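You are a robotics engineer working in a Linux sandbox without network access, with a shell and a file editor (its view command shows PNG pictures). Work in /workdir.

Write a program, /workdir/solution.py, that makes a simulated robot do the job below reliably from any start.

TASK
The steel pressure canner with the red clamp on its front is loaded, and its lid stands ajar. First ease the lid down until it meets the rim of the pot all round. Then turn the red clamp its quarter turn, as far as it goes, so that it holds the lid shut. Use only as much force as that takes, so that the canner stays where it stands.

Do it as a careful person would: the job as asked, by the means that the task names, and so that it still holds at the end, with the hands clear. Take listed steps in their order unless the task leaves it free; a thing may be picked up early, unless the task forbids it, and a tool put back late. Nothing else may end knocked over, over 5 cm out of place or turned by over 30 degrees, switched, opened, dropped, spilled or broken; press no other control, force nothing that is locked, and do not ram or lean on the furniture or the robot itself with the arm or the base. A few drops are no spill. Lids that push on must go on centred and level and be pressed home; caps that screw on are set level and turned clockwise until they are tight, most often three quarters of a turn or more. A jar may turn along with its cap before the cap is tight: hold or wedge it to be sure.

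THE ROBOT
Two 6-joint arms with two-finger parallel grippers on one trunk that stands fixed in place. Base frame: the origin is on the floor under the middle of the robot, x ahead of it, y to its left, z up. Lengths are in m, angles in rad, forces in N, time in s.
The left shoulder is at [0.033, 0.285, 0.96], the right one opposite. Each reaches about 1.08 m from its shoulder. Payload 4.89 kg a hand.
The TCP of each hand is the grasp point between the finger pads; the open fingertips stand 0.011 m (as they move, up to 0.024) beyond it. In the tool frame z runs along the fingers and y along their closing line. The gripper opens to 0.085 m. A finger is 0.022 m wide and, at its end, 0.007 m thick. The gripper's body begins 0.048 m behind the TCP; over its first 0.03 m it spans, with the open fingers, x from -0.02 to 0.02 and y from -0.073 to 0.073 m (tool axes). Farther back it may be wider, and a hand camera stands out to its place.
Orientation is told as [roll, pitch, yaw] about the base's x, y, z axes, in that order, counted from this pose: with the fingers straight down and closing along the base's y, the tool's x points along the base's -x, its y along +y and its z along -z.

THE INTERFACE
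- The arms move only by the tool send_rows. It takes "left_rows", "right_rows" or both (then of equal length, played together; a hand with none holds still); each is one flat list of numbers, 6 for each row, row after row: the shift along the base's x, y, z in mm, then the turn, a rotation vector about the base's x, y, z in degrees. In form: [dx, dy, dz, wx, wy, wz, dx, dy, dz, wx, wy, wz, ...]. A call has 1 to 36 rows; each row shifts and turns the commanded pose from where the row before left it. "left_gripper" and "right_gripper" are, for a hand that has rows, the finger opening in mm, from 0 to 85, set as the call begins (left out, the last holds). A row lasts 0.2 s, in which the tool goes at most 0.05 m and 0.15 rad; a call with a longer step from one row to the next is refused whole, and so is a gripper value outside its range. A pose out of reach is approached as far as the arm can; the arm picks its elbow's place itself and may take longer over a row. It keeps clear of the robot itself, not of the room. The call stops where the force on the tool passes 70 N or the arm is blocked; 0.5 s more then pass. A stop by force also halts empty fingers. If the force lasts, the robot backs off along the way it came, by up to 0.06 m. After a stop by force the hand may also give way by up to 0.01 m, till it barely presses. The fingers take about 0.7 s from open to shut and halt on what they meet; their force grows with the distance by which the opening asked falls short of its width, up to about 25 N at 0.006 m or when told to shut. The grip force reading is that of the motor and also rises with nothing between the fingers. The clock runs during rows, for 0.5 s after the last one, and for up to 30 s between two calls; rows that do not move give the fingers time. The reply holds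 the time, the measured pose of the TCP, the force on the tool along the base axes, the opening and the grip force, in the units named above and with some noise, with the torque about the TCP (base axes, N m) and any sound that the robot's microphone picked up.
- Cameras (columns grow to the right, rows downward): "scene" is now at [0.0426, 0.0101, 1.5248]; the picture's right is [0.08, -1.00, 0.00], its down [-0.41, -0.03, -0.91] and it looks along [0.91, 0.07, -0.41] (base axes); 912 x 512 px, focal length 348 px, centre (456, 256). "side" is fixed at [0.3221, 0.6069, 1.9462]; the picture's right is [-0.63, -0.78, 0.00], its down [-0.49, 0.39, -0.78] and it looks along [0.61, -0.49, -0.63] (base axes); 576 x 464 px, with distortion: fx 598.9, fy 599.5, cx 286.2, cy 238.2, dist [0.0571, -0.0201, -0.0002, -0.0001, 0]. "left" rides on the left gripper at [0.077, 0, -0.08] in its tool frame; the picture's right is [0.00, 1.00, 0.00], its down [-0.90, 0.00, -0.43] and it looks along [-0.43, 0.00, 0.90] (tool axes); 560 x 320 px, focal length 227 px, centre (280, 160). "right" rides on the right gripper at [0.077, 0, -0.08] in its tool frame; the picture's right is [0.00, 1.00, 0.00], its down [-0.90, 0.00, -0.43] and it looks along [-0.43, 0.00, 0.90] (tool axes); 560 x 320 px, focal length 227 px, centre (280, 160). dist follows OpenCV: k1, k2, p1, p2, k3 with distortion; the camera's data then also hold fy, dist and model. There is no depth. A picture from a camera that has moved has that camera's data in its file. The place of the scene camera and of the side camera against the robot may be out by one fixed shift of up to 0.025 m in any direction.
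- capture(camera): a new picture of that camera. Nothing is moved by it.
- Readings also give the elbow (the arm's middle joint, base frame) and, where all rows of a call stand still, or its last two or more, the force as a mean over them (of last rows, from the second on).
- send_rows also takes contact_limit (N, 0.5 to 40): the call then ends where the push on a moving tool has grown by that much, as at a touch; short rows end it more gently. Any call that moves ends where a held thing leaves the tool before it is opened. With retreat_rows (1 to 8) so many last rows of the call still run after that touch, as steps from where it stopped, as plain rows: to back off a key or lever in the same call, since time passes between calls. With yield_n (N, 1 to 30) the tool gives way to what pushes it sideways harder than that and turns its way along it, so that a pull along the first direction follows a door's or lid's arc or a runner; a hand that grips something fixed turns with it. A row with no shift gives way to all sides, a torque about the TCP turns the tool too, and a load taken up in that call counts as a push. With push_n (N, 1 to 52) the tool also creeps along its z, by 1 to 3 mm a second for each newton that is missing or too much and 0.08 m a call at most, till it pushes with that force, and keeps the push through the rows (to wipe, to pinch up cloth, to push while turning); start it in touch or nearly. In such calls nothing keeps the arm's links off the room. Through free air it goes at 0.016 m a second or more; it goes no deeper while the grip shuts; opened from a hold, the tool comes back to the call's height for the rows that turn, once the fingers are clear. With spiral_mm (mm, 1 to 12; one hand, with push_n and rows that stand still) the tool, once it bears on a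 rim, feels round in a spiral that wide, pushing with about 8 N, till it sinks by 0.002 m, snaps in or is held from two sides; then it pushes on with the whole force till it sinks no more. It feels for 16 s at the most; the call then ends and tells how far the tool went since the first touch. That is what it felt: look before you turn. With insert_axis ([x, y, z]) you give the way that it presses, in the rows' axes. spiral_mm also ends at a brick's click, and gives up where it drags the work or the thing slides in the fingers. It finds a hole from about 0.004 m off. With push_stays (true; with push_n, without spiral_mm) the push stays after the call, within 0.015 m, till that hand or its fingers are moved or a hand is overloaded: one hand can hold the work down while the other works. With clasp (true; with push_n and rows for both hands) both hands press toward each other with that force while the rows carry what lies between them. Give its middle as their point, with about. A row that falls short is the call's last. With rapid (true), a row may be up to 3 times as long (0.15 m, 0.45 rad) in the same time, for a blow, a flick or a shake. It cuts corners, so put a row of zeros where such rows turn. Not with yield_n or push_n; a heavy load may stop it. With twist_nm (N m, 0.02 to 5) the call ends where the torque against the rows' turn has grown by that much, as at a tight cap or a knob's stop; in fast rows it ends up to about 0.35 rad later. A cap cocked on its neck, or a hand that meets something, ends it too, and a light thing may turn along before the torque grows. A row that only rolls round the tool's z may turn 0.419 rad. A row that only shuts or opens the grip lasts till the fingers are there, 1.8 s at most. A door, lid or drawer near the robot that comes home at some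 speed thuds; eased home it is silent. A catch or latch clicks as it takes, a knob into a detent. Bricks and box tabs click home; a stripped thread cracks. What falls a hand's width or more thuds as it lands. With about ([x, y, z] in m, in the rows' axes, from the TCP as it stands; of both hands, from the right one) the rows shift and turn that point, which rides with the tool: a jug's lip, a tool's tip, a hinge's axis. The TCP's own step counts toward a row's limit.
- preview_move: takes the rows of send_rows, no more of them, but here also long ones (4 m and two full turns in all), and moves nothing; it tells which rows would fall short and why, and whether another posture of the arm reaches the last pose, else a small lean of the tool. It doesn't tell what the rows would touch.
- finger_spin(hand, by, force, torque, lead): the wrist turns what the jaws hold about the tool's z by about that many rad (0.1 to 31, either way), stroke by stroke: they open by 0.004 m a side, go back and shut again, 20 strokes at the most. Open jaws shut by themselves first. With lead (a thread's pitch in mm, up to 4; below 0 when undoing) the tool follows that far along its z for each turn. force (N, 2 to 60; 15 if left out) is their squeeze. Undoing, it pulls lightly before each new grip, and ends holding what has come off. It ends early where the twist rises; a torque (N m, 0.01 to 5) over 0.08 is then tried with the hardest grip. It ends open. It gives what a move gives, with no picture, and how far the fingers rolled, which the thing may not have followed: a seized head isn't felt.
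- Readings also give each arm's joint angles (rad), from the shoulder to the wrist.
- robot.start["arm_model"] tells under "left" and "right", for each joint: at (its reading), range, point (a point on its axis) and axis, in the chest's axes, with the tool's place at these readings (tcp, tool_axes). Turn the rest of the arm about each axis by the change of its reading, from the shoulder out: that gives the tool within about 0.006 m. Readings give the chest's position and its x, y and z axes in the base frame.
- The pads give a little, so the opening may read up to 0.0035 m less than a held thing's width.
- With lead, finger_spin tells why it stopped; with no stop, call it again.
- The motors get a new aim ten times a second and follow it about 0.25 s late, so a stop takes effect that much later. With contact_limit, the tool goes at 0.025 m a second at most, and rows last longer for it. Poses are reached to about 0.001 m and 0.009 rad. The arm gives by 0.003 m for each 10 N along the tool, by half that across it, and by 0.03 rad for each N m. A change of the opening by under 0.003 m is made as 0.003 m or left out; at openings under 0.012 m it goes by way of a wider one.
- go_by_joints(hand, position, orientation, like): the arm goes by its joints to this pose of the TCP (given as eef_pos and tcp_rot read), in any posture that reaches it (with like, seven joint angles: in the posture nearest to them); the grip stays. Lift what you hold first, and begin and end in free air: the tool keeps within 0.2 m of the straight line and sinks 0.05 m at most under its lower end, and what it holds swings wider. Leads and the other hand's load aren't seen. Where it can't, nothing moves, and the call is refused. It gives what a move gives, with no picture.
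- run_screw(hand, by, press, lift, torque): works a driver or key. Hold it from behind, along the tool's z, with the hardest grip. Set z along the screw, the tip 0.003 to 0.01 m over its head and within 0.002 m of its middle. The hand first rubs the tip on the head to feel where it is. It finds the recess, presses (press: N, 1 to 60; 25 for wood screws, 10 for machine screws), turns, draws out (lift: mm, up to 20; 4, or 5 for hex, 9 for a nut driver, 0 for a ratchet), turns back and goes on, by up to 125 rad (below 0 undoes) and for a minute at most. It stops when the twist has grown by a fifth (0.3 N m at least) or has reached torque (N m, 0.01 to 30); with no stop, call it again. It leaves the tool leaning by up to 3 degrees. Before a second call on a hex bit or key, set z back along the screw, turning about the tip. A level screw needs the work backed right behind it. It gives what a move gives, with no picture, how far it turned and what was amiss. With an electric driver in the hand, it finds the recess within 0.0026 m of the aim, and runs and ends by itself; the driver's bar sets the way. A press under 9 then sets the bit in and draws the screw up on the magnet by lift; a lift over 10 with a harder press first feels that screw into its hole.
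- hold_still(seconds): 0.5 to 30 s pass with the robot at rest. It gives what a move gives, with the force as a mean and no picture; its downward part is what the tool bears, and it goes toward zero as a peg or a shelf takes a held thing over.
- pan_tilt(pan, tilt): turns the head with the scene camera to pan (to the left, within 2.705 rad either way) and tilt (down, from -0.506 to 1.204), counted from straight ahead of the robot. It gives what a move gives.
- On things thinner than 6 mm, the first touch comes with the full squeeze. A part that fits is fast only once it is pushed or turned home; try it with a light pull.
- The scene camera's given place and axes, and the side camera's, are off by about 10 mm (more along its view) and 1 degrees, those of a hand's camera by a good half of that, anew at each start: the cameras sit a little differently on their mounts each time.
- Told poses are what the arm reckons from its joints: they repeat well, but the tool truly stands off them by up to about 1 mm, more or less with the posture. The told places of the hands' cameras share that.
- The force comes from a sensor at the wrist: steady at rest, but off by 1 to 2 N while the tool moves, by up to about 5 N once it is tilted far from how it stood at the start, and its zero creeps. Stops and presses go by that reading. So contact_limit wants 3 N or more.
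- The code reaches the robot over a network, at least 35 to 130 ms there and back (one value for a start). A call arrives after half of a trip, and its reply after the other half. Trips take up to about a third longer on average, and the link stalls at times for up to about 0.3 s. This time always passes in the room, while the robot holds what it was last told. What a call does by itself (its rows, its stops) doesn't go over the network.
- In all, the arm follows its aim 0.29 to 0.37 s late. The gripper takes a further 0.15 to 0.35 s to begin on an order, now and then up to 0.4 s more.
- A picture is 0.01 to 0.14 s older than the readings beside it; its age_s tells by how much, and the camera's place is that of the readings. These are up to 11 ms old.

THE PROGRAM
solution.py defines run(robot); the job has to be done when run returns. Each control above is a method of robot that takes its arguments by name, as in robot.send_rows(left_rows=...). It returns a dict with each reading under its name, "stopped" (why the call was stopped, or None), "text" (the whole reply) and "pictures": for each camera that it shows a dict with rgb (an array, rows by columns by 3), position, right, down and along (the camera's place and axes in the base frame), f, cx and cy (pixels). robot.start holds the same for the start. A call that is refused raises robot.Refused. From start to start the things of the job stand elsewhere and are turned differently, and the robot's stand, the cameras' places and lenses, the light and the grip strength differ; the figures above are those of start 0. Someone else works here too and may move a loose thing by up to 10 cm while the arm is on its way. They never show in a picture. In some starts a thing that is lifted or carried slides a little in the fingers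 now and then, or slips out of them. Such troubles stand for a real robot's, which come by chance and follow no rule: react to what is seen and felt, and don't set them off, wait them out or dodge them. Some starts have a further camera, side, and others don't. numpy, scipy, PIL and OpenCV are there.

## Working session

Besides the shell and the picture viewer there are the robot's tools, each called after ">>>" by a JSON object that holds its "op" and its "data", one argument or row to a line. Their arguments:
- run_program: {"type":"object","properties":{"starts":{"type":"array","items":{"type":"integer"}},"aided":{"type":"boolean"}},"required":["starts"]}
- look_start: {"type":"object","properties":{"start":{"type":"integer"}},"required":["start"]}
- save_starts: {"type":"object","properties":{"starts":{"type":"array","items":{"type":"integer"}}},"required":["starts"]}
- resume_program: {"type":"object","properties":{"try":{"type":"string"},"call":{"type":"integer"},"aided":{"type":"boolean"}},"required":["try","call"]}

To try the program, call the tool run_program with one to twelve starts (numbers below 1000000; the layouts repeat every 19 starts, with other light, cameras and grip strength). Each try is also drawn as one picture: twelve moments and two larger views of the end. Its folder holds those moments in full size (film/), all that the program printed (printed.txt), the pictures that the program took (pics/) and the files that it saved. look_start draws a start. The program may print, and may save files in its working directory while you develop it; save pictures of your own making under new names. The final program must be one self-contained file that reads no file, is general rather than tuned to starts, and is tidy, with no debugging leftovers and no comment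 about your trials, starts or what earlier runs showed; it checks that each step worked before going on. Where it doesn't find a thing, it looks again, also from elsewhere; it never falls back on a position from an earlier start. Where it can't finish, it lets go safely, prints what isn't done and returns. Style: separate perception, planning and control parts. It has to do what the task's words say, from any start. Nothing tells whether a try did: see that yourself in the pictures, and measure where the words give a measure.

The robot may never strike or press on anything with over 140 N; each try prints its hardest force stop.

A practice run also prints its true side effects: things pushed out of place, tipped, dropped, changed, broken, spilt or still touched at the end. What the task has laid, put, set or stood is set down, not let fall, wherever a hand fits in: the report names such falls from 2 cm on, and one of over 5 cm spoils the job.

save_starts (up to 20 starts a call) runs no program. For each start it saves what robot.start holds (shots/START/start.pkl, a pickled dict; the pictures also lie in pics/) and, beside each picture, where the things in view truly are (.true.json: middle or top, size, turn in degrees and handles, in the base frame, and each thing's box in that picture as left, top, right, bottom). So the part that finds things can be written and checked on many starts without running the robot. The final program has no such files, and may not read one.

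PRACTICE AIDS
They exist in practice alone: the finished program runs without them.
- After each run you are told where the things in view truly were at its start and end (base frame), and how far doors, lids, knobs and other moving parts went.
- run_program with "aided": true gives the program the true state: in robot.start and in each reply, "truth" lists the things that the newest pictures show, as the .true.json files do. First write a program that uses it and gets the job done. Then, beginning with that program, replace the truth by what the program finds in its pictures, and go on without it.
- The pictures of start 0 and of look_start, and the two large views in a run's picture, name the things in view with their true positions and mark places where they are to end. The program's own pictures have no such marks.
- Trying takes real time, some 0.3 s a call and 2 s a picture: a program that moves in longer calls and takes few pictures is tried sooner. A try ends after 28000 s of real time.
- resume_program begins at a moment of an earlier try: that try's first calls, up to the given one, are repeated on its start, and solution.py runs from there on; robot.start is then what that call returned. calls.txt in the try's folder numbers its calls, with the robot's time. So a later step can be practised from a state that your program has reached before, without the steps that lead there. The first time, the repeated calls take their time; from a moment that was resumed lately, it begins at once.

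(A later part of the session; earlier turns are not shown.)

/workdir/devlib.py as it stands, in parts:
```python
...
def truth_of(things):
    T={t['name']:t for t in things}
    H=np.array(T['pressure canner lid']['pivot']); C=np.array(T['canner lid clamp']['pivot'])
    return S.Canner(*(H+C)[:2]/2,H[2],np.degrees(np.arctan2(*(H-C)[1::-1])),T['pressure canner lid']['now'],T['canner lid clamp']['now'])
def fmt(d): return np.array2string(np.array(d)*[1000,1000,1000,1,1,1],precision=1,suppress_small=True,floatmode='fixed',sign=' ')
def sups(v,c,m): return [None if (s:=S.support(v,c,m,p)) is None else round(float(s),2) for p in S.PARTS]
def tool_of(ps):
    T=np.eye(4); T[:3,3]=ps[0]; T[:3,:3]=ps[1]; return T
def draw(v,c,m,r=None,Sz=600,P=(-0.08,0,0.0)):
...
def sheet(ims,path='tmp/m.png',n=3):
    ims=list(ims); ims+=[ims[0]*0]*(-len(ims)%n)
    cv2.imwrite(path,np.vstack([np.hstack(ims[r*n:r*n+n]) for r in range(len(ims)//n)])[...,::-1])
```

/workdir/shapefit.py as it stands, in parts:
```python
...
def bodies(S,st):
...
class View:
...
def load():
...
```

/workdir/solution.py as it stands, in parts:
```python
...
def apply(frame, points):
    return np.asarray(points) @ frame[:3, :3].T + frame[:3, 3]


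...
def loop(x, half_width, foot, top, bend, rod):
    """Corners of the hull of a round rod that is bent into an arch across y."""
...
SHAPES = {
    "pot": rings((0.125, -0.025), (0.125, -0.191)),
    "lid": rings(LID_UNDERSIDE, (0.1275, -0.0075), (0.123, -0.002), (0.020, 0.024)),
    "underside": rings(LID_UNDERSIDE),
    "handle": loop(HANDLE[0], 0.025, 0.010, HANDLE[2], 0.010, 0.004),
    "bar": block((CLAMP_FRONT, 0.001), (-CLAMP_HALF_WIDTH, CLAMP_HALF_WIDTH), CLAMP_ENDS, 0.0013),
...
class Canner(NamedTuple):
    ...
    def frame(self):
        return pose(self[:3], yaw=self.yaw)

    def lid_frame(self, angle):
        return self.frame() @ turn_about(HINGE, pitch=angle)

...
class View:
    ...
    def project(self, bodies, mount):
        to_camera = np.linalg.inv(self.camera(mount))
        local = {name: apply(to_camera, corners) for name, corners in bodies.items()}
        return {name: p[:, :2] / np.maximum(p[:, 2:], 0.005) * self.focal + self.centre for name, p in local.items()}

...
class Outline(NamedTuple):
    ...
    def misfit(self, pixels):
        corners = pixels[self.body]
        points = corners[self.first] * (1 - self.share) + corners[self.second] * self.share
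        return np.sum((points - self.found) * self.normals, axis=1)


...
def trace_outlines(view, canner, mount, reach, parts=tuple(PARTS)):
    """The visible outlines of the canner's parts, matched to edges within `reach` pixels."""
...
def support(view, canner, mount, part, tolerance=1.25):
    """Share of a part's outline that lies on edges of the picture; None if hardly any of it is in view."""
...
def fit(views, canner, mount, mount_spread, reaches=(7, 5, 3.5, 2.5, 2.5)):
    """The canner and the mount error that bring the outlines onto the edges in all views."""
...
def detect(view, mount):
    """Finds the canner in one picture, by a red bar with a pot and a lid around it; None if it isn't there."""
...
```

View /workdir/tmp/h3.png

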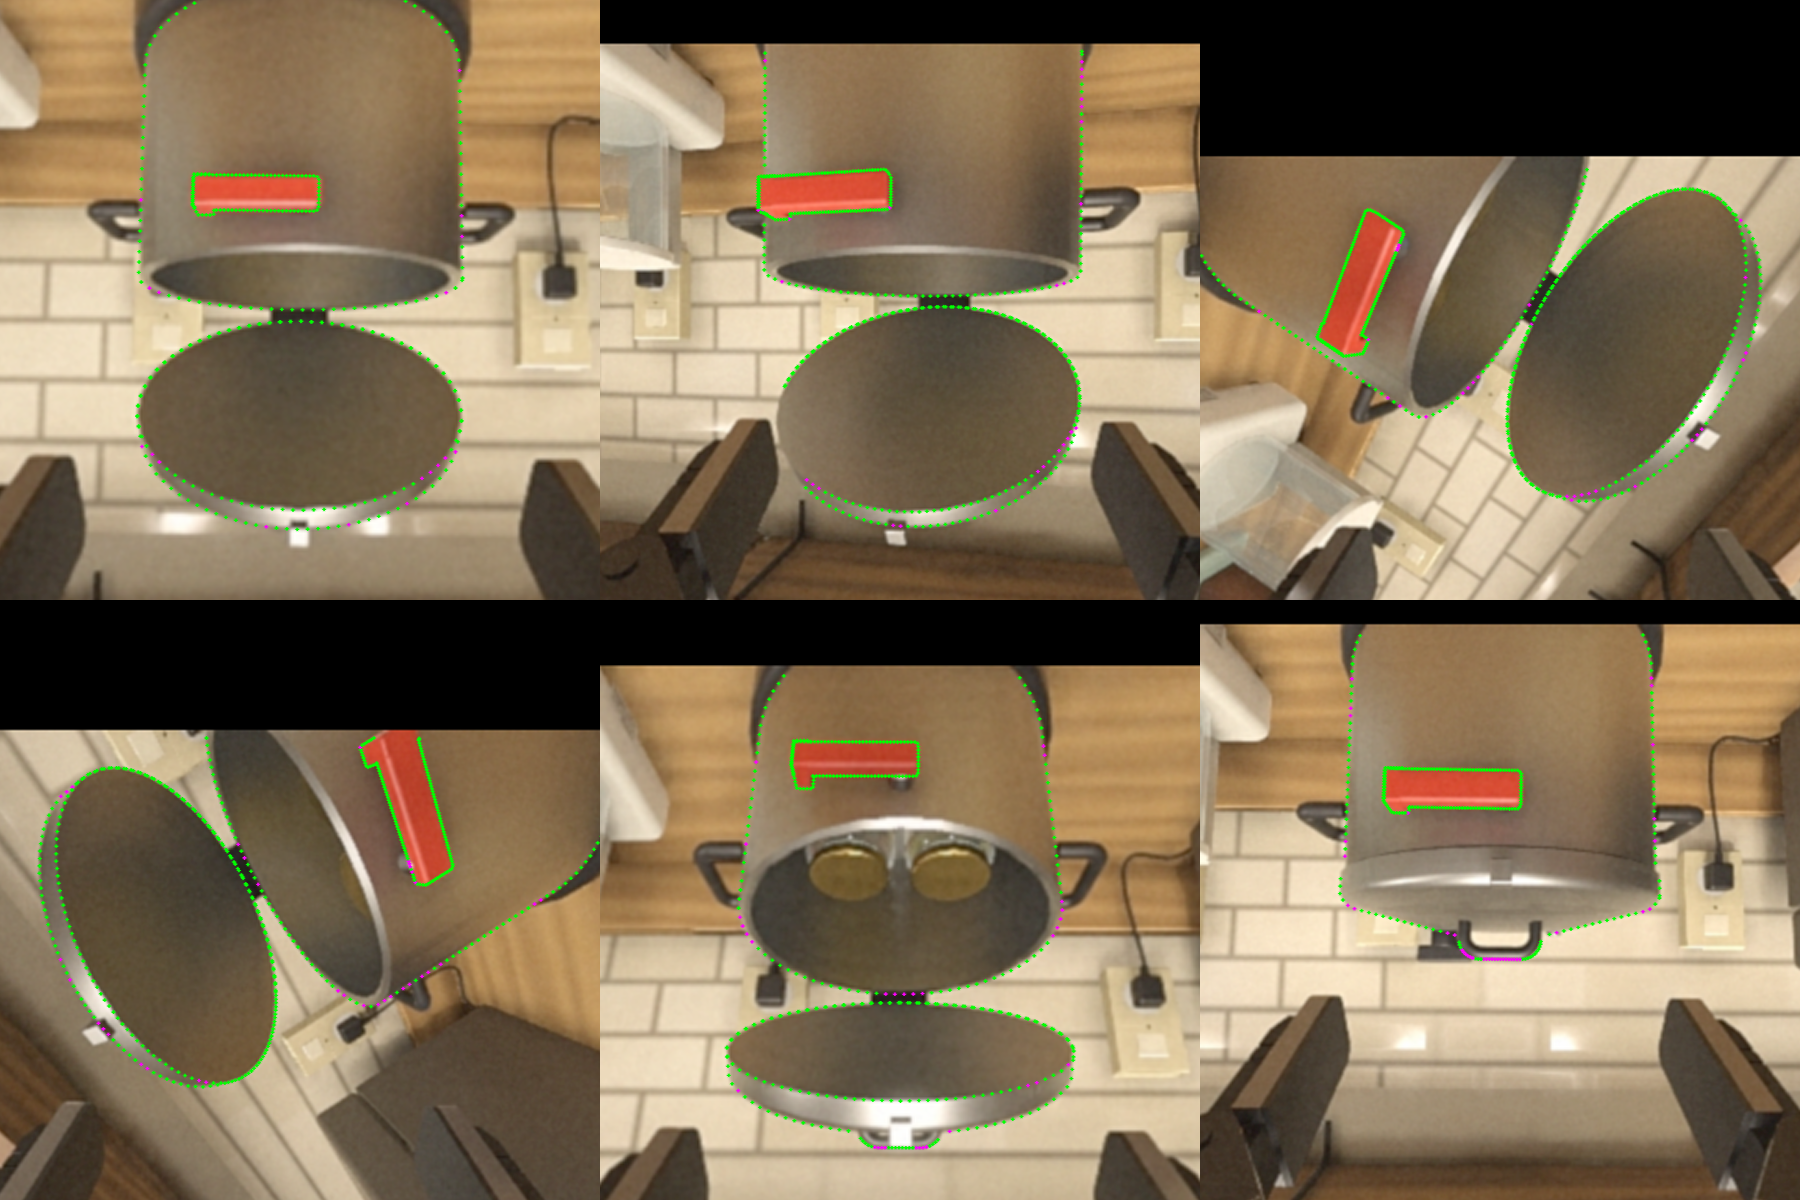

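View /workdir/shots/1/pics/000_scene.png

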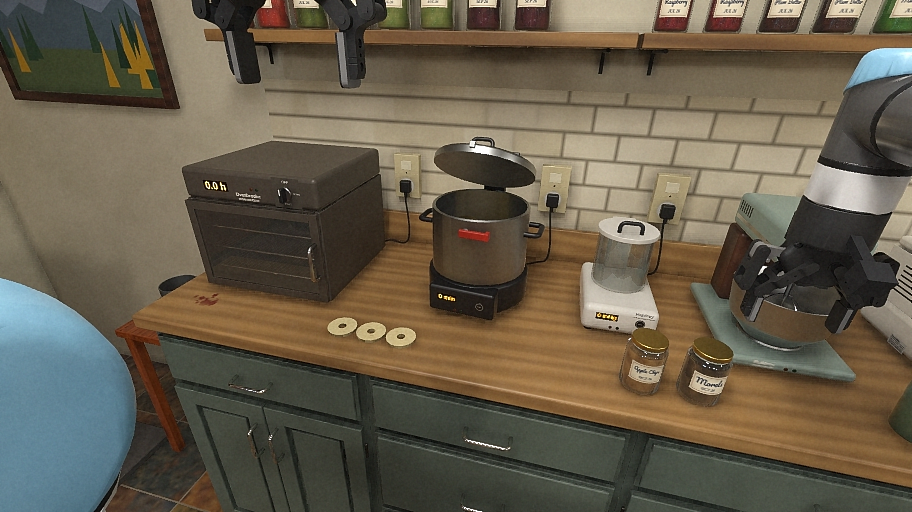

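```bash
cd /workdir && cat > t_handle.py <<'EOF'
from devlib import *
from scipy.optimize import least_squares
data=[]
for run in ['002_start2','003_start2','004_start2','005_start0','005_start1','005_start3']:
    log=pickle.load(open(f'runs/{run}/log.pkl','rb'))
    L=[l for l in log if l[0]=='left']
    vs=[]
    for l in L:
        try: tr=truth_of(l[2])
        except Exception: continue
        vs.append((S.View(l[1],tool_of(l[3])),tr))
    # mount from views with the starting lid
    v0=[v for v,tr in vs if abs(tr.lid-vs[0][1].lid)<0.1 and tr.clamp>89][:6]
    c,m=S.fit(v0,vs[0][1],S.NO_MOUNT_ERROR,S.MOUNT_UNKNOWN)
    print(run,len(vs),fmt(np.array(c)-vs[0][1]),fmt(m))
    for v,tr in vs:
        cc=c._replace(lid=tr.lid,clamp=tr.clamp)
        s=S.support(v,cc,m,'lid')
        if s and s>0.5: data.append((v,cc,m))
print(len(data))
p=np.array([-0.060,0.025,0.035,0.010])
for reach in (4,3,2.5,2.5):
    S.SHAPES['handle']=S.loop(p[0],p[1],0.010,p[2],p[3],0.004)
    tr=[[o for o in S.trace_outlines(v,c,m,reach,['lid'])[0] if o.body=='handle'] for v,c,m in data]
    def f(x):
        S.SHAPES['handle']=S.loop(x[0],x[1],0.010,x[2],x[3],0.004)
        return np.concatenate([o.misfit(v.project(c.bodies(),m))[o.strength>10] for (v,c,m),os_ in zip(data,tr) for o in os_])
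    r=least_squares(f,p,loss='cauchy',f_scale=0.6,x_scale=0.001); p=r.x
    print(p.round(4),len(r.fun),np.median(np.abs(r.fun)))
S.SHAPES['handle']=S.loop(p[0],p[1],0.010,p[2],p[3],0.004)
ims=[draw(v,c,m,Sz=400,r=0.07*v.focal/np.linalg.norm(v.frame[:3,3]-S.apply(c.lid_frame(c.lid),S.HANDLE)),P=S.apply(np.linalg.inv(c.frame())@c.lid_frame(c.lid),S.HANDLE)) for (v,c,m),t in zip(data,tr) if t and len(t[0].found)>25]
print(len(ims))
s=pickle.load(open(f'shots/1/start.pkl','rb')); v=S.View(s['pictures']['scene']); c=S.detect(v,S.NO_MOUNT_ERROR)
c2,m=S.fit([v],c,S.NO_MOUNT_ERROR,S.MOUNT_TILTED); print(sups(v,c2,m))
sheet(ims[::max(1,len(ims)//11)][:11]+[draw(v,c2,m,Sz=400)],n=4)
EOF
python t_handle.py
```

```text
002_start2 12 [-2.0  0.3  0.6  0.1 -0.1  0.2] [-2.6 -4.5  0.5 -0.3  0.0 -0.3]
003_start2 8 [-2.3  2.0  4.2 -0.5  0.1  0.0] [-0.2 -0.2  0.1 -0.0 -0.2 -0.2]
004_start2 14 [-5.1  2.3 -0.6 -0.6  0.5  0.0] [-0.0 -0.0  0.1 -0.5  0.0  1.3]
005_start0 9 [ 0.9  0.9 -0.1  0.1 -0.1  0.2] [-0.6 -0.2 -2.7  0.1  0.4  0.5]
005_start1 9 [ 0.5  1.3 -0.3 -0.0 -0.0  0.2] [ 2.6  1.7  2.0 -0.2 -0.1  0.6]
005_start3 9 [ 0.7 -0.7  0.4  0.0 -0.0  0.3] [-1.6  3.2  2.0 -0.5  0.0  0.3]
48
[-0.0607  0.0254  0.0355  0.0124] 845 0.3637553800131353
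[-0.0605  0.0254  0.0356  0.0125] 863 0.2777610454119349
[-0.0606  0.0255  0.0356  0.0126] 893 0.2621194805809964
[-0.0606  0.0255  0.0356  0.0128] 888 0.2654305618325242
20
[0.77, 0.45, 0.79]
```

View /workdir/tmp/m.png

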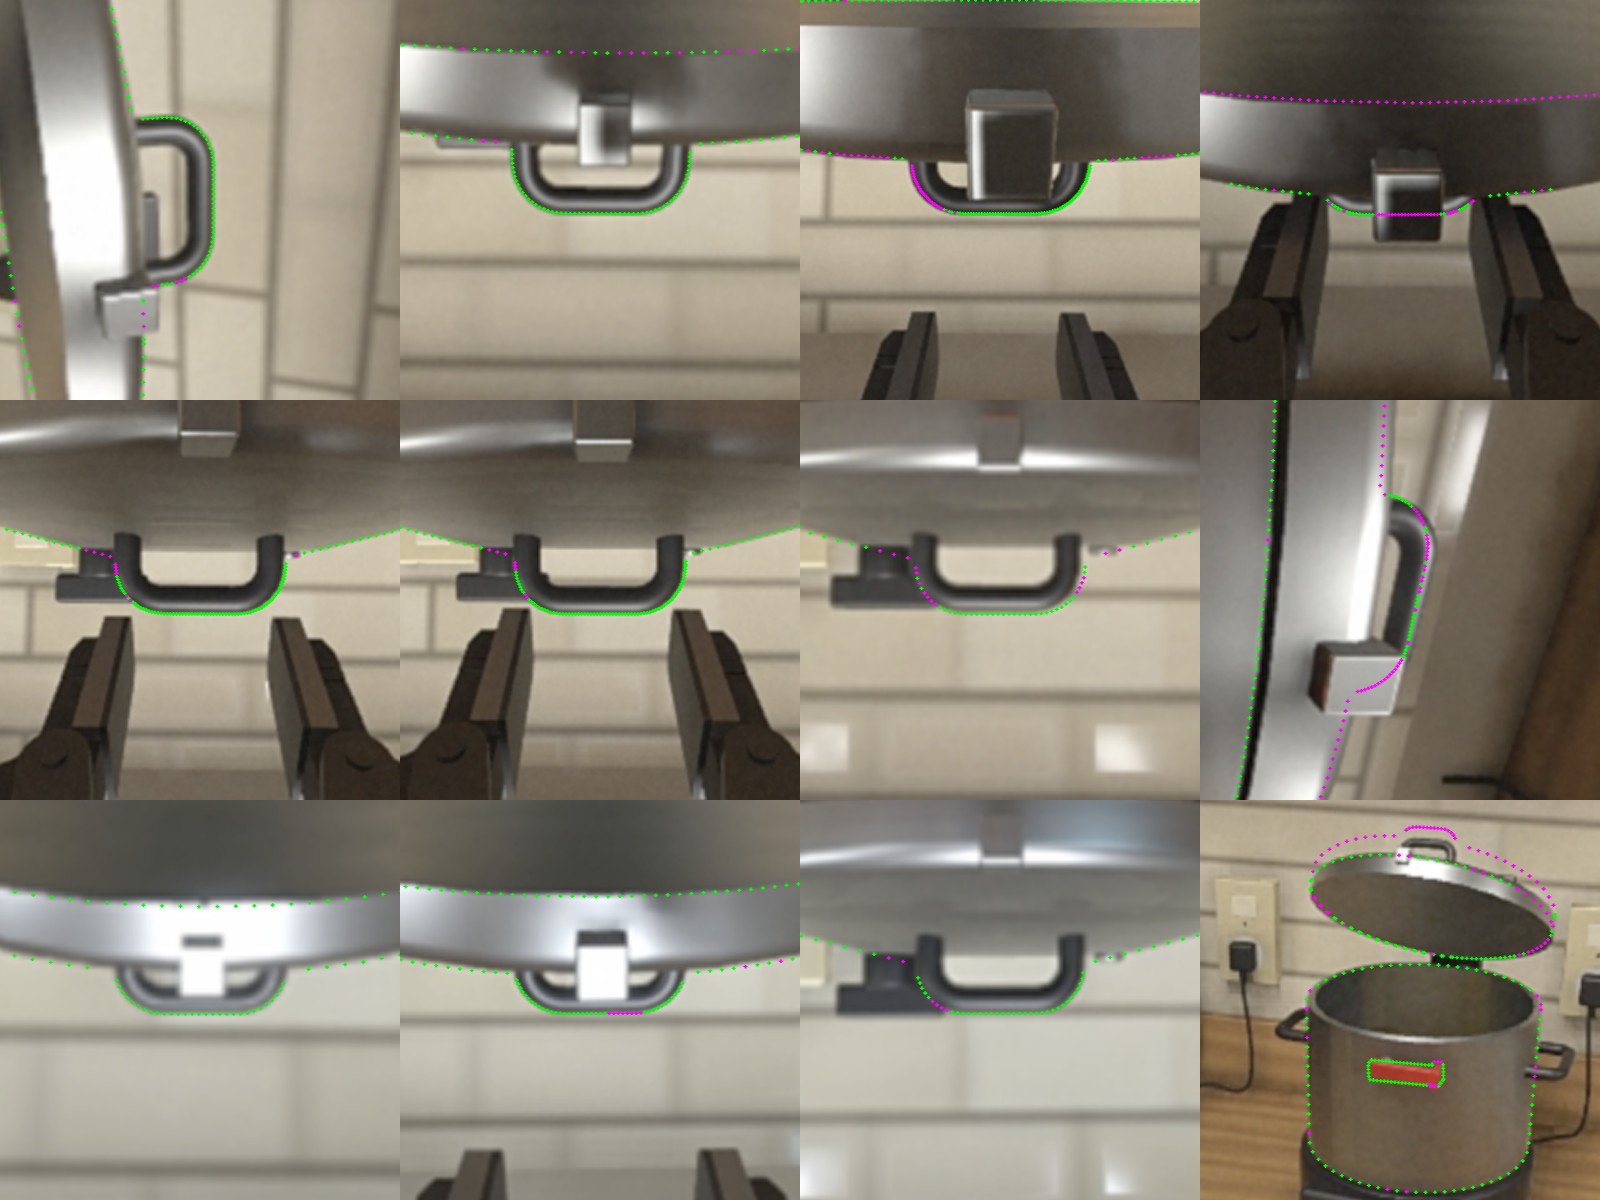

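```bash
cd /workdir && sed -n '/^def run/,$p' runs/004_start2/solution.py; cut -c1-260 runs/004_start2/printed.txt; python - <<'EOF'
import pickle
s=pickle.load(open('/workdir/shots/1/start.pkl','rb'))
for k,v in s['arm_model']['left'].items(): print(k,v)
print(s['arm_model']['right']['range'])
print([k for k in s]); print(s['chest position'],s['chest axes'],s['head pan, tilt'])
EOF
```

```text
def run(robot):
    a=Arm(robot)
    H=np.array([1.12,0.14,1.195])
    def lid(ang,r,h):
        t=np.radians(ang); return H+r*np.array([-np.cos(t),0,np.sin(t)])+h*np.array([np.sin(t),0,np.cos(t)])
    a.goto((0.74,0.14,1.42),tool(0,30,0),grip=36)
    a.goto((0.85,0.14,1.43),tool(0,30,0))
    a.goto(lid(35,0.262,0.04),tool(0,30,0))
    a.goto(lid(28,0.262,0.028),tool(0,30,0),step=0.004)
    a.goto(lid(22,0.262,0.028),tool(0,30,0),step=0.004)
    a.goto(lid(24,0.27,0.06),tool(0,38,0),step=0.01)
    a.goto(lid(24,0.29,0.07),tool(0,38,0),step=0.01,grip=85); a.shot()
    a.goto(lid(24,0.24,0.048),tool(0,38,0),step=0.01,contact_limit=4); a.shot()
    a.goto(lid(24,0.207,0.04),tool(0,38,0),step=0.01,contact_limit=4); a.shot(); a.shot('side'); print(a.last['left_joint angles'])
    for g in [70,64,60,56,52,48]:
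        a.rows([np.zeros(6)]*3,grip=g,tag='g%d'%g)
    a.shot()
    for ang in [21,18,15,12,9,6,4,2,1,0,-1,-2,-3]:
        a.goto(lid(ang,0.207,0.04),tool(0,38,0),step=0.003,tag='a%d'%ang,contact_limit=8)
        if a.last['stopped']: print(a.last['text']); break
    a.shot(); a.shot('side')
    a.rows([np.zeros(6)]*5,grip=85,tag='open')
    a.goto((0.80,0.14,1.33),tool(0,38,0)); a.shot()
    P=np.array([0.84,0.14,1.145])
    def lev(ang,r,x):
        t=np.radians(ang); return np.array([x,P[1]-r*np.sin(t),P[2]+r*np.cos(t)])
    a.goto(lev(90,0.045,0.72),tool(0,0,90),grip=40); a.shot()
    a.goto(lev(90,0.045,0.79),tool(0,0,90)); a.shot()
    a.goto(lev(90,0.045,0.82),tool(0,0,90),step=0.005,contact_limit=4); a.shot()
    a.rows([np.zeros(6)]*4,grip=24,tag='cage')
    for ang in [85,80,70,60,50,40,30,20,15,10,5,2,0,-2,-4,-6,-8,-10,-12]:
        a.goto(lev(ang,0.045,0.82),tool(0,0,ang),step=0.003,rstep=0.06,tag='l%d'%ang,contact_limit=12)
        if ang in (50,10): a.shot()
        if a.last['stopped']: print(a.last['text']); break
    a.shot(); a.shot('side')
    a.rows([np.zeros(6)]*5,grip=50,tag='open')
    a.goto((0.74,0.14,1.19),tool(0,0,0)); a.shot()
    a.goto((0.74,0.14,1.25),tool(0,30,0),grip=85); a.shot()
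    a.save()
goto 3.5 [0.7403, 0.1397, 1.4201] [0.004, -1.046, -0.004] F [0.0, 1.9, 4.9] T [-0.18, 0.7, -0.2] w 0.0356 0.0 None [35.0, 90.0, [0.976, 0.14, 1.053]] []
goto 5.1 [0.8502, 0.1409, 1.4307] [-0.007, -1.05, 0.009] F [0.1, 2.5, 5.4] T [-0.22, 0.75, -0.28] w 0.0356 0.0 None [35.0, 90.0, [0.976, 0.14, 1.053]] []
goto 6.6 [0.9287, 0.1395, 1.3774] [0.002, -1.046, -0.004] F [0.8, 1.8, 4.9] T [-0.16, 0.77, -0.18] w 0.0356 0.0 None [35.0, 90.0, [0.976, 0.14, 1.053]] []
goto 9.6 [0.9021, 0.1395, 1.3423] [0.002, -1.046, -0.004] F [0.7, 2.0, 5.4] T [-0.18, 0.78, -0.19] w 0.0356 0.0 None [30.9, 90.0, [0.976, 0.14, 1.053]] []
goto 11.9 [0.8868, 0.1403, 1.3195] [0.002, -1.046, -0.004] F [0.9, 0.9, 6.0] T [-0.11, 0.9, -0.07] w 0.0356 0.0 None [24.5, 90.0, [0.976, 0.14, 1.053]] []
goto 13.8 [0.8984, 0.1399, 1.3591] [-0.007, -0.913, 0.012] F [0.6, 1.3, 4.4] T [-0.16, 0.63, -0.12] w 0.0356 0.2 None [24.5, 90.0, [0.976, 0.14, 1.053]] []
goto 15.2 [0.8828, 0.1391, 1.3764] [0.002, -0.906, -0.002] F [0.8, 1.5, 4.9] T [-0.17, 0.68, -0.14] w 0.0848 0.1 None [24.5, 90.0, [0.976, 0.14, 1.053]] []
goto 18.3 [0.9202, 0.1413, 1.3371] [0.002, -0.906, -0.002] F [-0.3, 1.2, 5.4] T [-0.14, 0.67, -0.09] w 0.0848 0.1 None [24.5, 90.0, [0.976, 0.14, 1.053]] []
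goto 20.6 [0.9473, 0.1398, 1.3156] [0.002, -0.906, -0.002] F [0.4, 2.0, 4.2] T [-0.21, 0.59, -0.17] w 0.0848 0.1 None [24.5, 90.0, [0.976, 0.14, 1.053]] []
[0.202, 0.812, 0.0, 0.41, 2.117, 1.73, 0.124]
g70 22.4 [0.9473, 0.1398, 1.3157] [0.002, -0.906, -0.002] F [0.6, 1.9, 4.5] T [-0.2, 0.63, -0.17] w 0.0699 0.0 None [24.5, 90.0, [0.976, 0.14, 1.053]] []
g64 23.9 [0.9473, 0.1398, 1.3157] [0.002, -0.906, -0.002] F [0.5, 1.8, 4.2] T [-0.2, 0.6, -0.15] w 0.064 0.1 None [24.5, 90.0, [0.976, 0.14, 1.053]] []
g60 25.1 [0.9473, 0.1399, 1.3157] [0.002, -0.906, -0.002] F [0.4, 1.9, 4.2] T [-0.21, 0.59, -0.17] w 0.0599 0.1 None [24.5, 90.0, [0.976, 0.14, 1.053]] []
g56 26.4 [0.9472, 0.1398, 1.3156] [0.002, -0.906, -0.002] F [0.4, 1.8, 4.3] T [-0.01, 0.61, 0.06] w 0.0581 17.4 None [24.5, 90.0, [0.976, 0.14, 1.053]] []
g52 27.6 [0.9472, 0.1398, 1.3154] [0.005, -0.906, -0.005] F [1.0, 0.2, 4.0] T [-0.12, 0.56, -0.16] w 0.0581 27.0 None [24.4, 90.0, [0.976, 0.14, 1.053]] []
g48 28.9 [0.9471, 0.1398, 1.3152] [0.004, -0.909, -0.003] F [-0.7, 2.8, 4.2] T [-0.53, 0.61, -0.51] w 0.0581 33.8 None [24.3, 90.0, [0.976, 0.14, 1.053]] []
a21 30.8 [0.9418, 0.1397, 1.3061] [0.004, -0.909, -0.005] F [2.5, 1.2, 5.3] T [-0.11, 0.71, 0.11] w 0.0581 34.7 None [21.3, 90.0, [0.976, 0.14, 1.053]] []
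a18 32.4 [0.9367, 0.1398, 1.2959] [-0.002, -0.906, -0.004] F [5.5, -0.3, 5.4] T [-0.07, 0.66, -0.23] w 0.0581 34.9 None [18.0, 90.0, [0.976, 0.14, 1.053]] []
a15 34.0 [0.9322, 0.1398, 1.2858] [-0.002, -0.909, 0.0] F [10.5, -1.8, 5.0] T [-0.31, 0.58, -0.49] w 0.0581 34.4 None [15.0, 90.0, [0.976, 0.14, 1.053]] []
a12 35.7 [0.9276, 0.1398, 1.2747] [-0.002, -0.909, 0.002] F [15.8, -4.4, 5.0] T [-0.07, 0.45, -0.18] w 0.0581 34.4 None [11.4, 90.0, [0.976, 0.14, 1.053]] []
a9 37.4 [0.9231, 0.1399, 1.2659] [-0.003, -0.911, 0.003] F [19.7, -6.9, 4.4] T [-0.08, 0.32, -0.05] w 0.0583 34.2 None [8.8, 90.0, [0.976, 0.14, 1.054]] []
a6 39.0 [0.9185, 0.1399, 1.2574] [-0.003, -0.913, 0.005] F [20.1, -6.0, 5.4] T [-0.19, 0.4, -0.23] w 0.0583 34.4 None [6.2, 90.0, [0.975, 0.14, 1.054]] []
a4 40.5 [0.9162, 0.1399, 1.2495] [-0.003, -0.902, 0.004] F [20.4, -6.7, 4.6] T [-0.28, 0.26, -0.15] w 0.0583 34.1 None [3.9, 90.0, [0.975, 0.14, 1.055]] []
a2 41.9 [0.9145, 0.1398, 1.2431] [-0.002, -0.911, 0.002] F [21.4, -7.2, 4.8] T [-0.35, 0.32, -0.09] w 0.0583 35.0 None [1.9, 90.0, [0.975, 0.14, 1.055]] []
a1 43.2 [0.9136, 0.1397, 1.2379] [0.002, -0.911, -0.002] F [22.0, -7.1, 4.8] T [-0.27, 0.34, -0.07] w 0.0583 34.6 None [0.5, 90.0, [0.974, 0.14, 1.055]] []
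a0 44.2 [0.9128, 0.1398, 1.2366] [0.002, -0.903, -0.002] F [22.3, -6.4, 5.5] T [-0.28, 0.43, -0.21] w 0.0583 34.7 None [-0.0, 90.0, [0.974, 0.14, 1.055]] []
a-1 45.5 [0.9118, 0.14, 1.2362] [0.0, -0.92, -0.002] F [22.6, -8.7, 11.2] T [-0.08, 0.32, -0.07] w 0.0583 34.3 None [-0.0, 90.0, [0.974, 0.14, 1.055]] []
a-2 46.9 [0.9145, 0.1401, 1.2341] [-0.005, -0.925, 0.014] F [12.2, -1.9, 6.0] T [0.0, 0.43, -0.07] w 0.0589 35.0 stopped in row 4 (left hand): the force on the tool changed by as much as was asked; the commanded pose now lies on the row's line, as far along as
clock: 46.9
left_eef_pos: [0.9145, 0.1401, 1.2341]
left_tcp_rot: [-0.005, -0.925, 0.014]
left_wrist_force: [12.2, -1.9, 6.0]
left_wrist_torque: [0.0, 0.43, -0.07]
left_gripper_width: 0.0589
left_grasp_force: 35.0
left_joint angles: [0.215, 0.635, 0.0, 0.937, 2.487, 1.747, 0.14]
left_elbow: [0.305, 0.3589, 1.302]
right_eef_pos: [0.5133, -0.2821, 1.2287]
right_tcp_rot: [0.002, 0.002, -0.002]
right_wrist_force: [0.3, -0.4, 0.0]
right_wrist_torque: [0.06, 0.05, 0.0]
right_gripper_width: 0.0853
right_grasp_force: 0.1
right_joint angles: [0.007, -0.066, 0.0, 1.412, 1.346, 1.569, 0.009]
right_elbow: [0.032, -0.413, 1.384]
left joints allow a turn about the tool's z of: [3.142, -2.793]
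chest position: [0.0003, -0.0002, 0.9601]
chest axes: [[1.0, 0.0, -0.0004], [0.0, 1.0, 0.0001], [0.0004, -0.0001, 1.0]]
head pan, tilt: [0.258, 0.513]
stopped in row 4 (left hand): the force on the tool changed by as much as was asked; the commanded pose now lies on the row's line, as far along as the tool got
open 49.9 [0.9145, 0.1401, 1.234] [-0.005, -0.925, 0.012] F [0.0, 2.1, 4.9] T [-0.24, 0.65, -0.21] w 0.0853 0.1 None [-0.0, 90.0, [0.976, 0.14, 1.053]] []
goto 51.7 [0.7959, 0.1404, 1.3313] [-0.009, -0.904, 0.003] F [0.3, 1.4, 4.9] T [-0.15, 0.67, -0.13] w 0.0853 0.0 None [-0.0, 90.0, [0.976, 0.14, 1.053]] []
goto 55.6 [0.7198, 0.0956, 1.1456] [1.574, 0.004, -1.561] F [0.3, 1.9, 7.0] T [-0.07, 1.11, -0.23] w 0.04 0.1 None [-0.0, 90.0, [0.976, 0.14, 1.053]] []
goto 57.1 [0.7896, 0.0952, 1.145] [1.573, -0.004, -1.578] F [-0.1, 2.0, 7.5] T [-0.07, 1.15, -0.25] w 0.04 0.1 None [-0.0, 90.0, [0.976, 0.14, 1.053]] []
goto 59.5 [0.8199, 0.0952, 1.1447] [1.571, -0.004, -1.569] F [0.6, 1.9, 7.2] T [-0.08, 1.11, -0.24] w 0.04 0.1 None [-0.0, 90.0, [0.976, 0.14, 1.053]] []
cage 61.4 [0.8199, 0.0952, 1.1448] [1.569, 0.005, -1.569] F [0.7, 2.1, 7.0] T [-0.08, 1.08, -0.28] w 0.024 0.0 None [-0.0, 90.0, [0.976, 0.14, 1.053]] []
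l85 62.7 [0.82, 0.0951, 1.1484] [1.565, -0.087, -1.569] F [0.7, 2.3, 4.5] T [-0.05, 1.1, -0.22] w 0.0243 1.4 None [-0.0, 89.1, [0.976, 0.14, 1.053]] []
l80 63.9 [0.8199, 0.0955, 1.1533] [1.576, -0.176, -1.569] F [0.7, 2.6, 5.2] T [-0.04, 1.11, -0.26] w 0.0243 0.9 None [-0.0, 83.0, [0.976, 0.14, 1.053]] []
l70 65.4 [0.8201, 0.0975, 1.1598] [1.571, -0.351, -1.576] F [0.0, 2.4, 6.1] T [-0.04, 1.11, -0.29] w 0.024 0.1 None [-0.0, 73.8, [0.976, 0.14, 1.053]] []
l60 66.8 [0.8199, 0.1011, 1.1683] [1.576, -0.526, -1.571] F [0.7, 1.6, 5.6] T [-0.06, 1.01, -0.22] w 0.0243 0.0 None [-0.0, 62.6, [0.976, 0.14, 1.053]] []
l50 68.3 [0.8196, 0.1053, 1.1737] [1.559, -0.698, -1.565] F [0.3, -0.1, 5.0] T [-0.06, 1.06, -0.23] w 0.0243 0.9 None [-0.0, 54.0, [0.976, 0.14, 1.053]] []
l40 69.8 [0.8199, 0.111, 1.1788] [1.581, -0.871, -1.574] F [0.2, 1.1, 5.8] T [-0.06, 1.08, -0.28] w 0.0243 1.0 None [-0.0, 43.8, [0.976, 0.14, 1.053]] []
l30 71.2 [0.8195, 0.1179, 1.1848] [1.564, -1.052, -1.571] F [-0.9, -1.5, 6.4] T [-0.06, 1.06, -0.16] w 0.0243 1.3 None [-0.0, 32.9, [0.976, 0.14, 1.053]] []
l20 72.7 [0.8195, 0.1234, 1.1872] [1.579, -1.216, -1.579] F [-2.5, -1.7, 6.5] T [-0.04, 1.09, -0.22] w 0.0243 0.6 None [-0.0, 24.7, [0.976, 0.14, 1.053]] []
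l15 74.0 [0.8198, 0.1275, 1.189] [1.572, -1.309, -1.571] F [-3.1, -1.9, 6.2] T [-0.04, 1.01, -0.27] w 0.0243 0.6 None [-0.0, 18.8, [0.976, 0.14, 1.053]] []
l10 75.2 [0.8198, 0.1338, 1.1895] [1.585, -1.396, -1.585] F [-3.4, -0.9, 7.2] T [-0.01, 1.09, -0.24] w 0.0243 0.8 None [-0.0, 11.9, [0.976, 0.14, 1.053]] []
l5 76.5 [0.8214, 0.1361, 1.1889] [1.531, -1.482, -1.531] F [1.0, 0.9, 6.0] T [-0.05, 1.08, -0.26] w 0.0243 0.2 None [-0.0, 8.8, [0.976, 0.14, 1.053]] []
l2 77.6 [0.8204, 0.1388, 1.1902] [1.616, -1.541, -1.618] F [1.2, 0.9, 7.0] T [-0.05, 1.12, -0.24] w 0.0243 0.3 None [-0.0, 5.3, [0.976, 0.14, 1.053]] []
l0 78.6 [0.8203, 0.1393, 1.1901] [1.312, -1.569, -1.307] F [1.9, -1.2, 7.3] T [-0.05, 1.1, -0.14] w 0.0243 1.5 None [-0.0, 4.3, [0.976, 0.14, 1.053]] []
l-2 79.7 [0.8197, 0.1419, 1.1902] [-1.552, -1.533, 1.546] F [1.7, -0.5, 6.9] T [-0.05, 1.05, -0.19] w 0.0243 0.9 None [-0.0, 1.3, [0.976, 0.14, 1.053]] []
l-4 80.7 [0.8193, 0.143, 1.1898] [-1.529, -1.506, 1.532] F [1.5, -0.4, 7.6] T [-0.03, 1.12, -0.35] w 0.0243 1.3 None [-0.0, -0.0, [0.976, 0.14, 1.053]] []
l-6 81.8 [0.8194, 0.1429, 1.1894] [-1.548, -1.467, 1.544] F [0.3, -3.6, 6.8] T [0.01, 1.12, -0.34] w 0.0248 2.6 None [-0.0, -0.0, [0.976, 0.14, 1.053]] []
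l-8 83.0 [0.8197, 0.1431, 1.1889] [-1.557, -1.431, 1.548] F [-2.6, -10.0, 5.7] T [0.12, 1.26, -0.5] w 0.0257 6.0 None [-0.0, -0.0, [0.976, 0.14, 1.053]] []
l-10 84.9 [0.8198, 0.1435, 1.1885] [-1.574, -1.407, 1.566] F [-1.8, -19.8, 4.7] T [0.25, 1.23, -0.62] w 0.0273 10.5 None [-0.0, -0.0, [0.976, 0.14, 1.053]] []
l-12 86.2 [0.8197, 0.1488, 1.1897] [-1.571, -1.361, 1.566] F [0.0, -23.9, 6.6] T [0.28, 1.08, -0.68] w 0.0281 12.3 None [-0.0, -0.0, [0.976, 0.143, 1.055]] []
open 88.9 [0.8195, 0.1417, 1.1882] [-1.553, -1.372, 1.531] F [0.8, 2.3, 7.2] T [-0.05, 1.12, -0.28] w 0.0505 0.0 None [-0.0, 0.0, [0.976, 0.14, 1.053]] []
goto 90.3 [0.7416, 0.1576, 1.1926] [-0.346, -1.567, 0.342] F [1.3, 2.0, 7.1] T [-0.06, 1.09, -0.26] w 0.0505 0.0 None [-0.0, 0.0, [0.976, 0.14, 1.053]] []
goto 92.2 [0.7403, 0.1396, 1.2496] [0.01, -1.051, -0.007] F [1.2, 2.0, 5.1] T [-0.18, 0.81, -0.2] w 0.0853 0.0 None [-0.0, 0.0, [0.976, 0.14, 1.053]] []
at [0.19321, 0.0658, 0.0, 0.33353, 0.39968, 1.57045, 0.19408]
range [[-2.96706, 2.96706], [-1.65806, 1.95477], [0.0, 0.0], [0.03491, 2.86234], [-1.15192, 4.76475], [-2.96706, 2.96706], [-3.05433, 3.05433]]
point [[0.06, 0.42, 0.0], [0.0335, 0.2846, 0.0], [0.0335, 0.2846, 0.0], [0.0861, 0.4078, 0.4241], [0.2357, 0.3785, 0.7852], [0.2113, 0.2539, 0.7852], [0.3094, 0.2346, 0.6853]]
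axis [[0.0, 0.0, -1.0], [0.192, 0.9814, 0.0], [0.0, 0.0, 0.0], [0.192, 0.9814, 0.0], [-0.192, -0.9814, 0.0], [0.9814, -0.192, 0.0003], [-0.0003, 0.0003, 1.0]]
slides [False, False, False, False, False, False, False]
tcp [0.3095, 0.2346, 0.5432]
tool_axes [[-1.0, -0.0008, -0.0003], [-0.0008, 1.0, -0.0003], [0.0003, -0.0003, -1.0]]
[[-2.96706, 2.96706], [-1.65806, 1.95477], [0.0, 0.0], [0.03491, 2.86234], [-1.15192, 4.76475], [-2.96706, 2.96706], [-3.05433, 3.05433]]
['stopped', 'text', 'clock', 'left_eef_pos', 'left_tcp_rot', 'left_wrist_force', 'left_wrist_torque', 'left_gripper_width', 'left_grasp_force', 'left_joint angles', 'left_elbow', 'right_eef_pos', 'right_tcp_rot', 'right_wrist_force', 'right_wrist_torque', 'right_gripper_width', 'right_grasp_force', 'right_joint angles', 'right_elbow', 'chest position', 'chest axes', 'head pan, tilt', 'pictures', 'arm_model']
[-0.0001, -0.0002, 0.96] [[1.0, 0.0, 0.0], [0.0, 1.0, 0.0], [0.0, 0.0, 1.0]] [0.257, 0.487]
```

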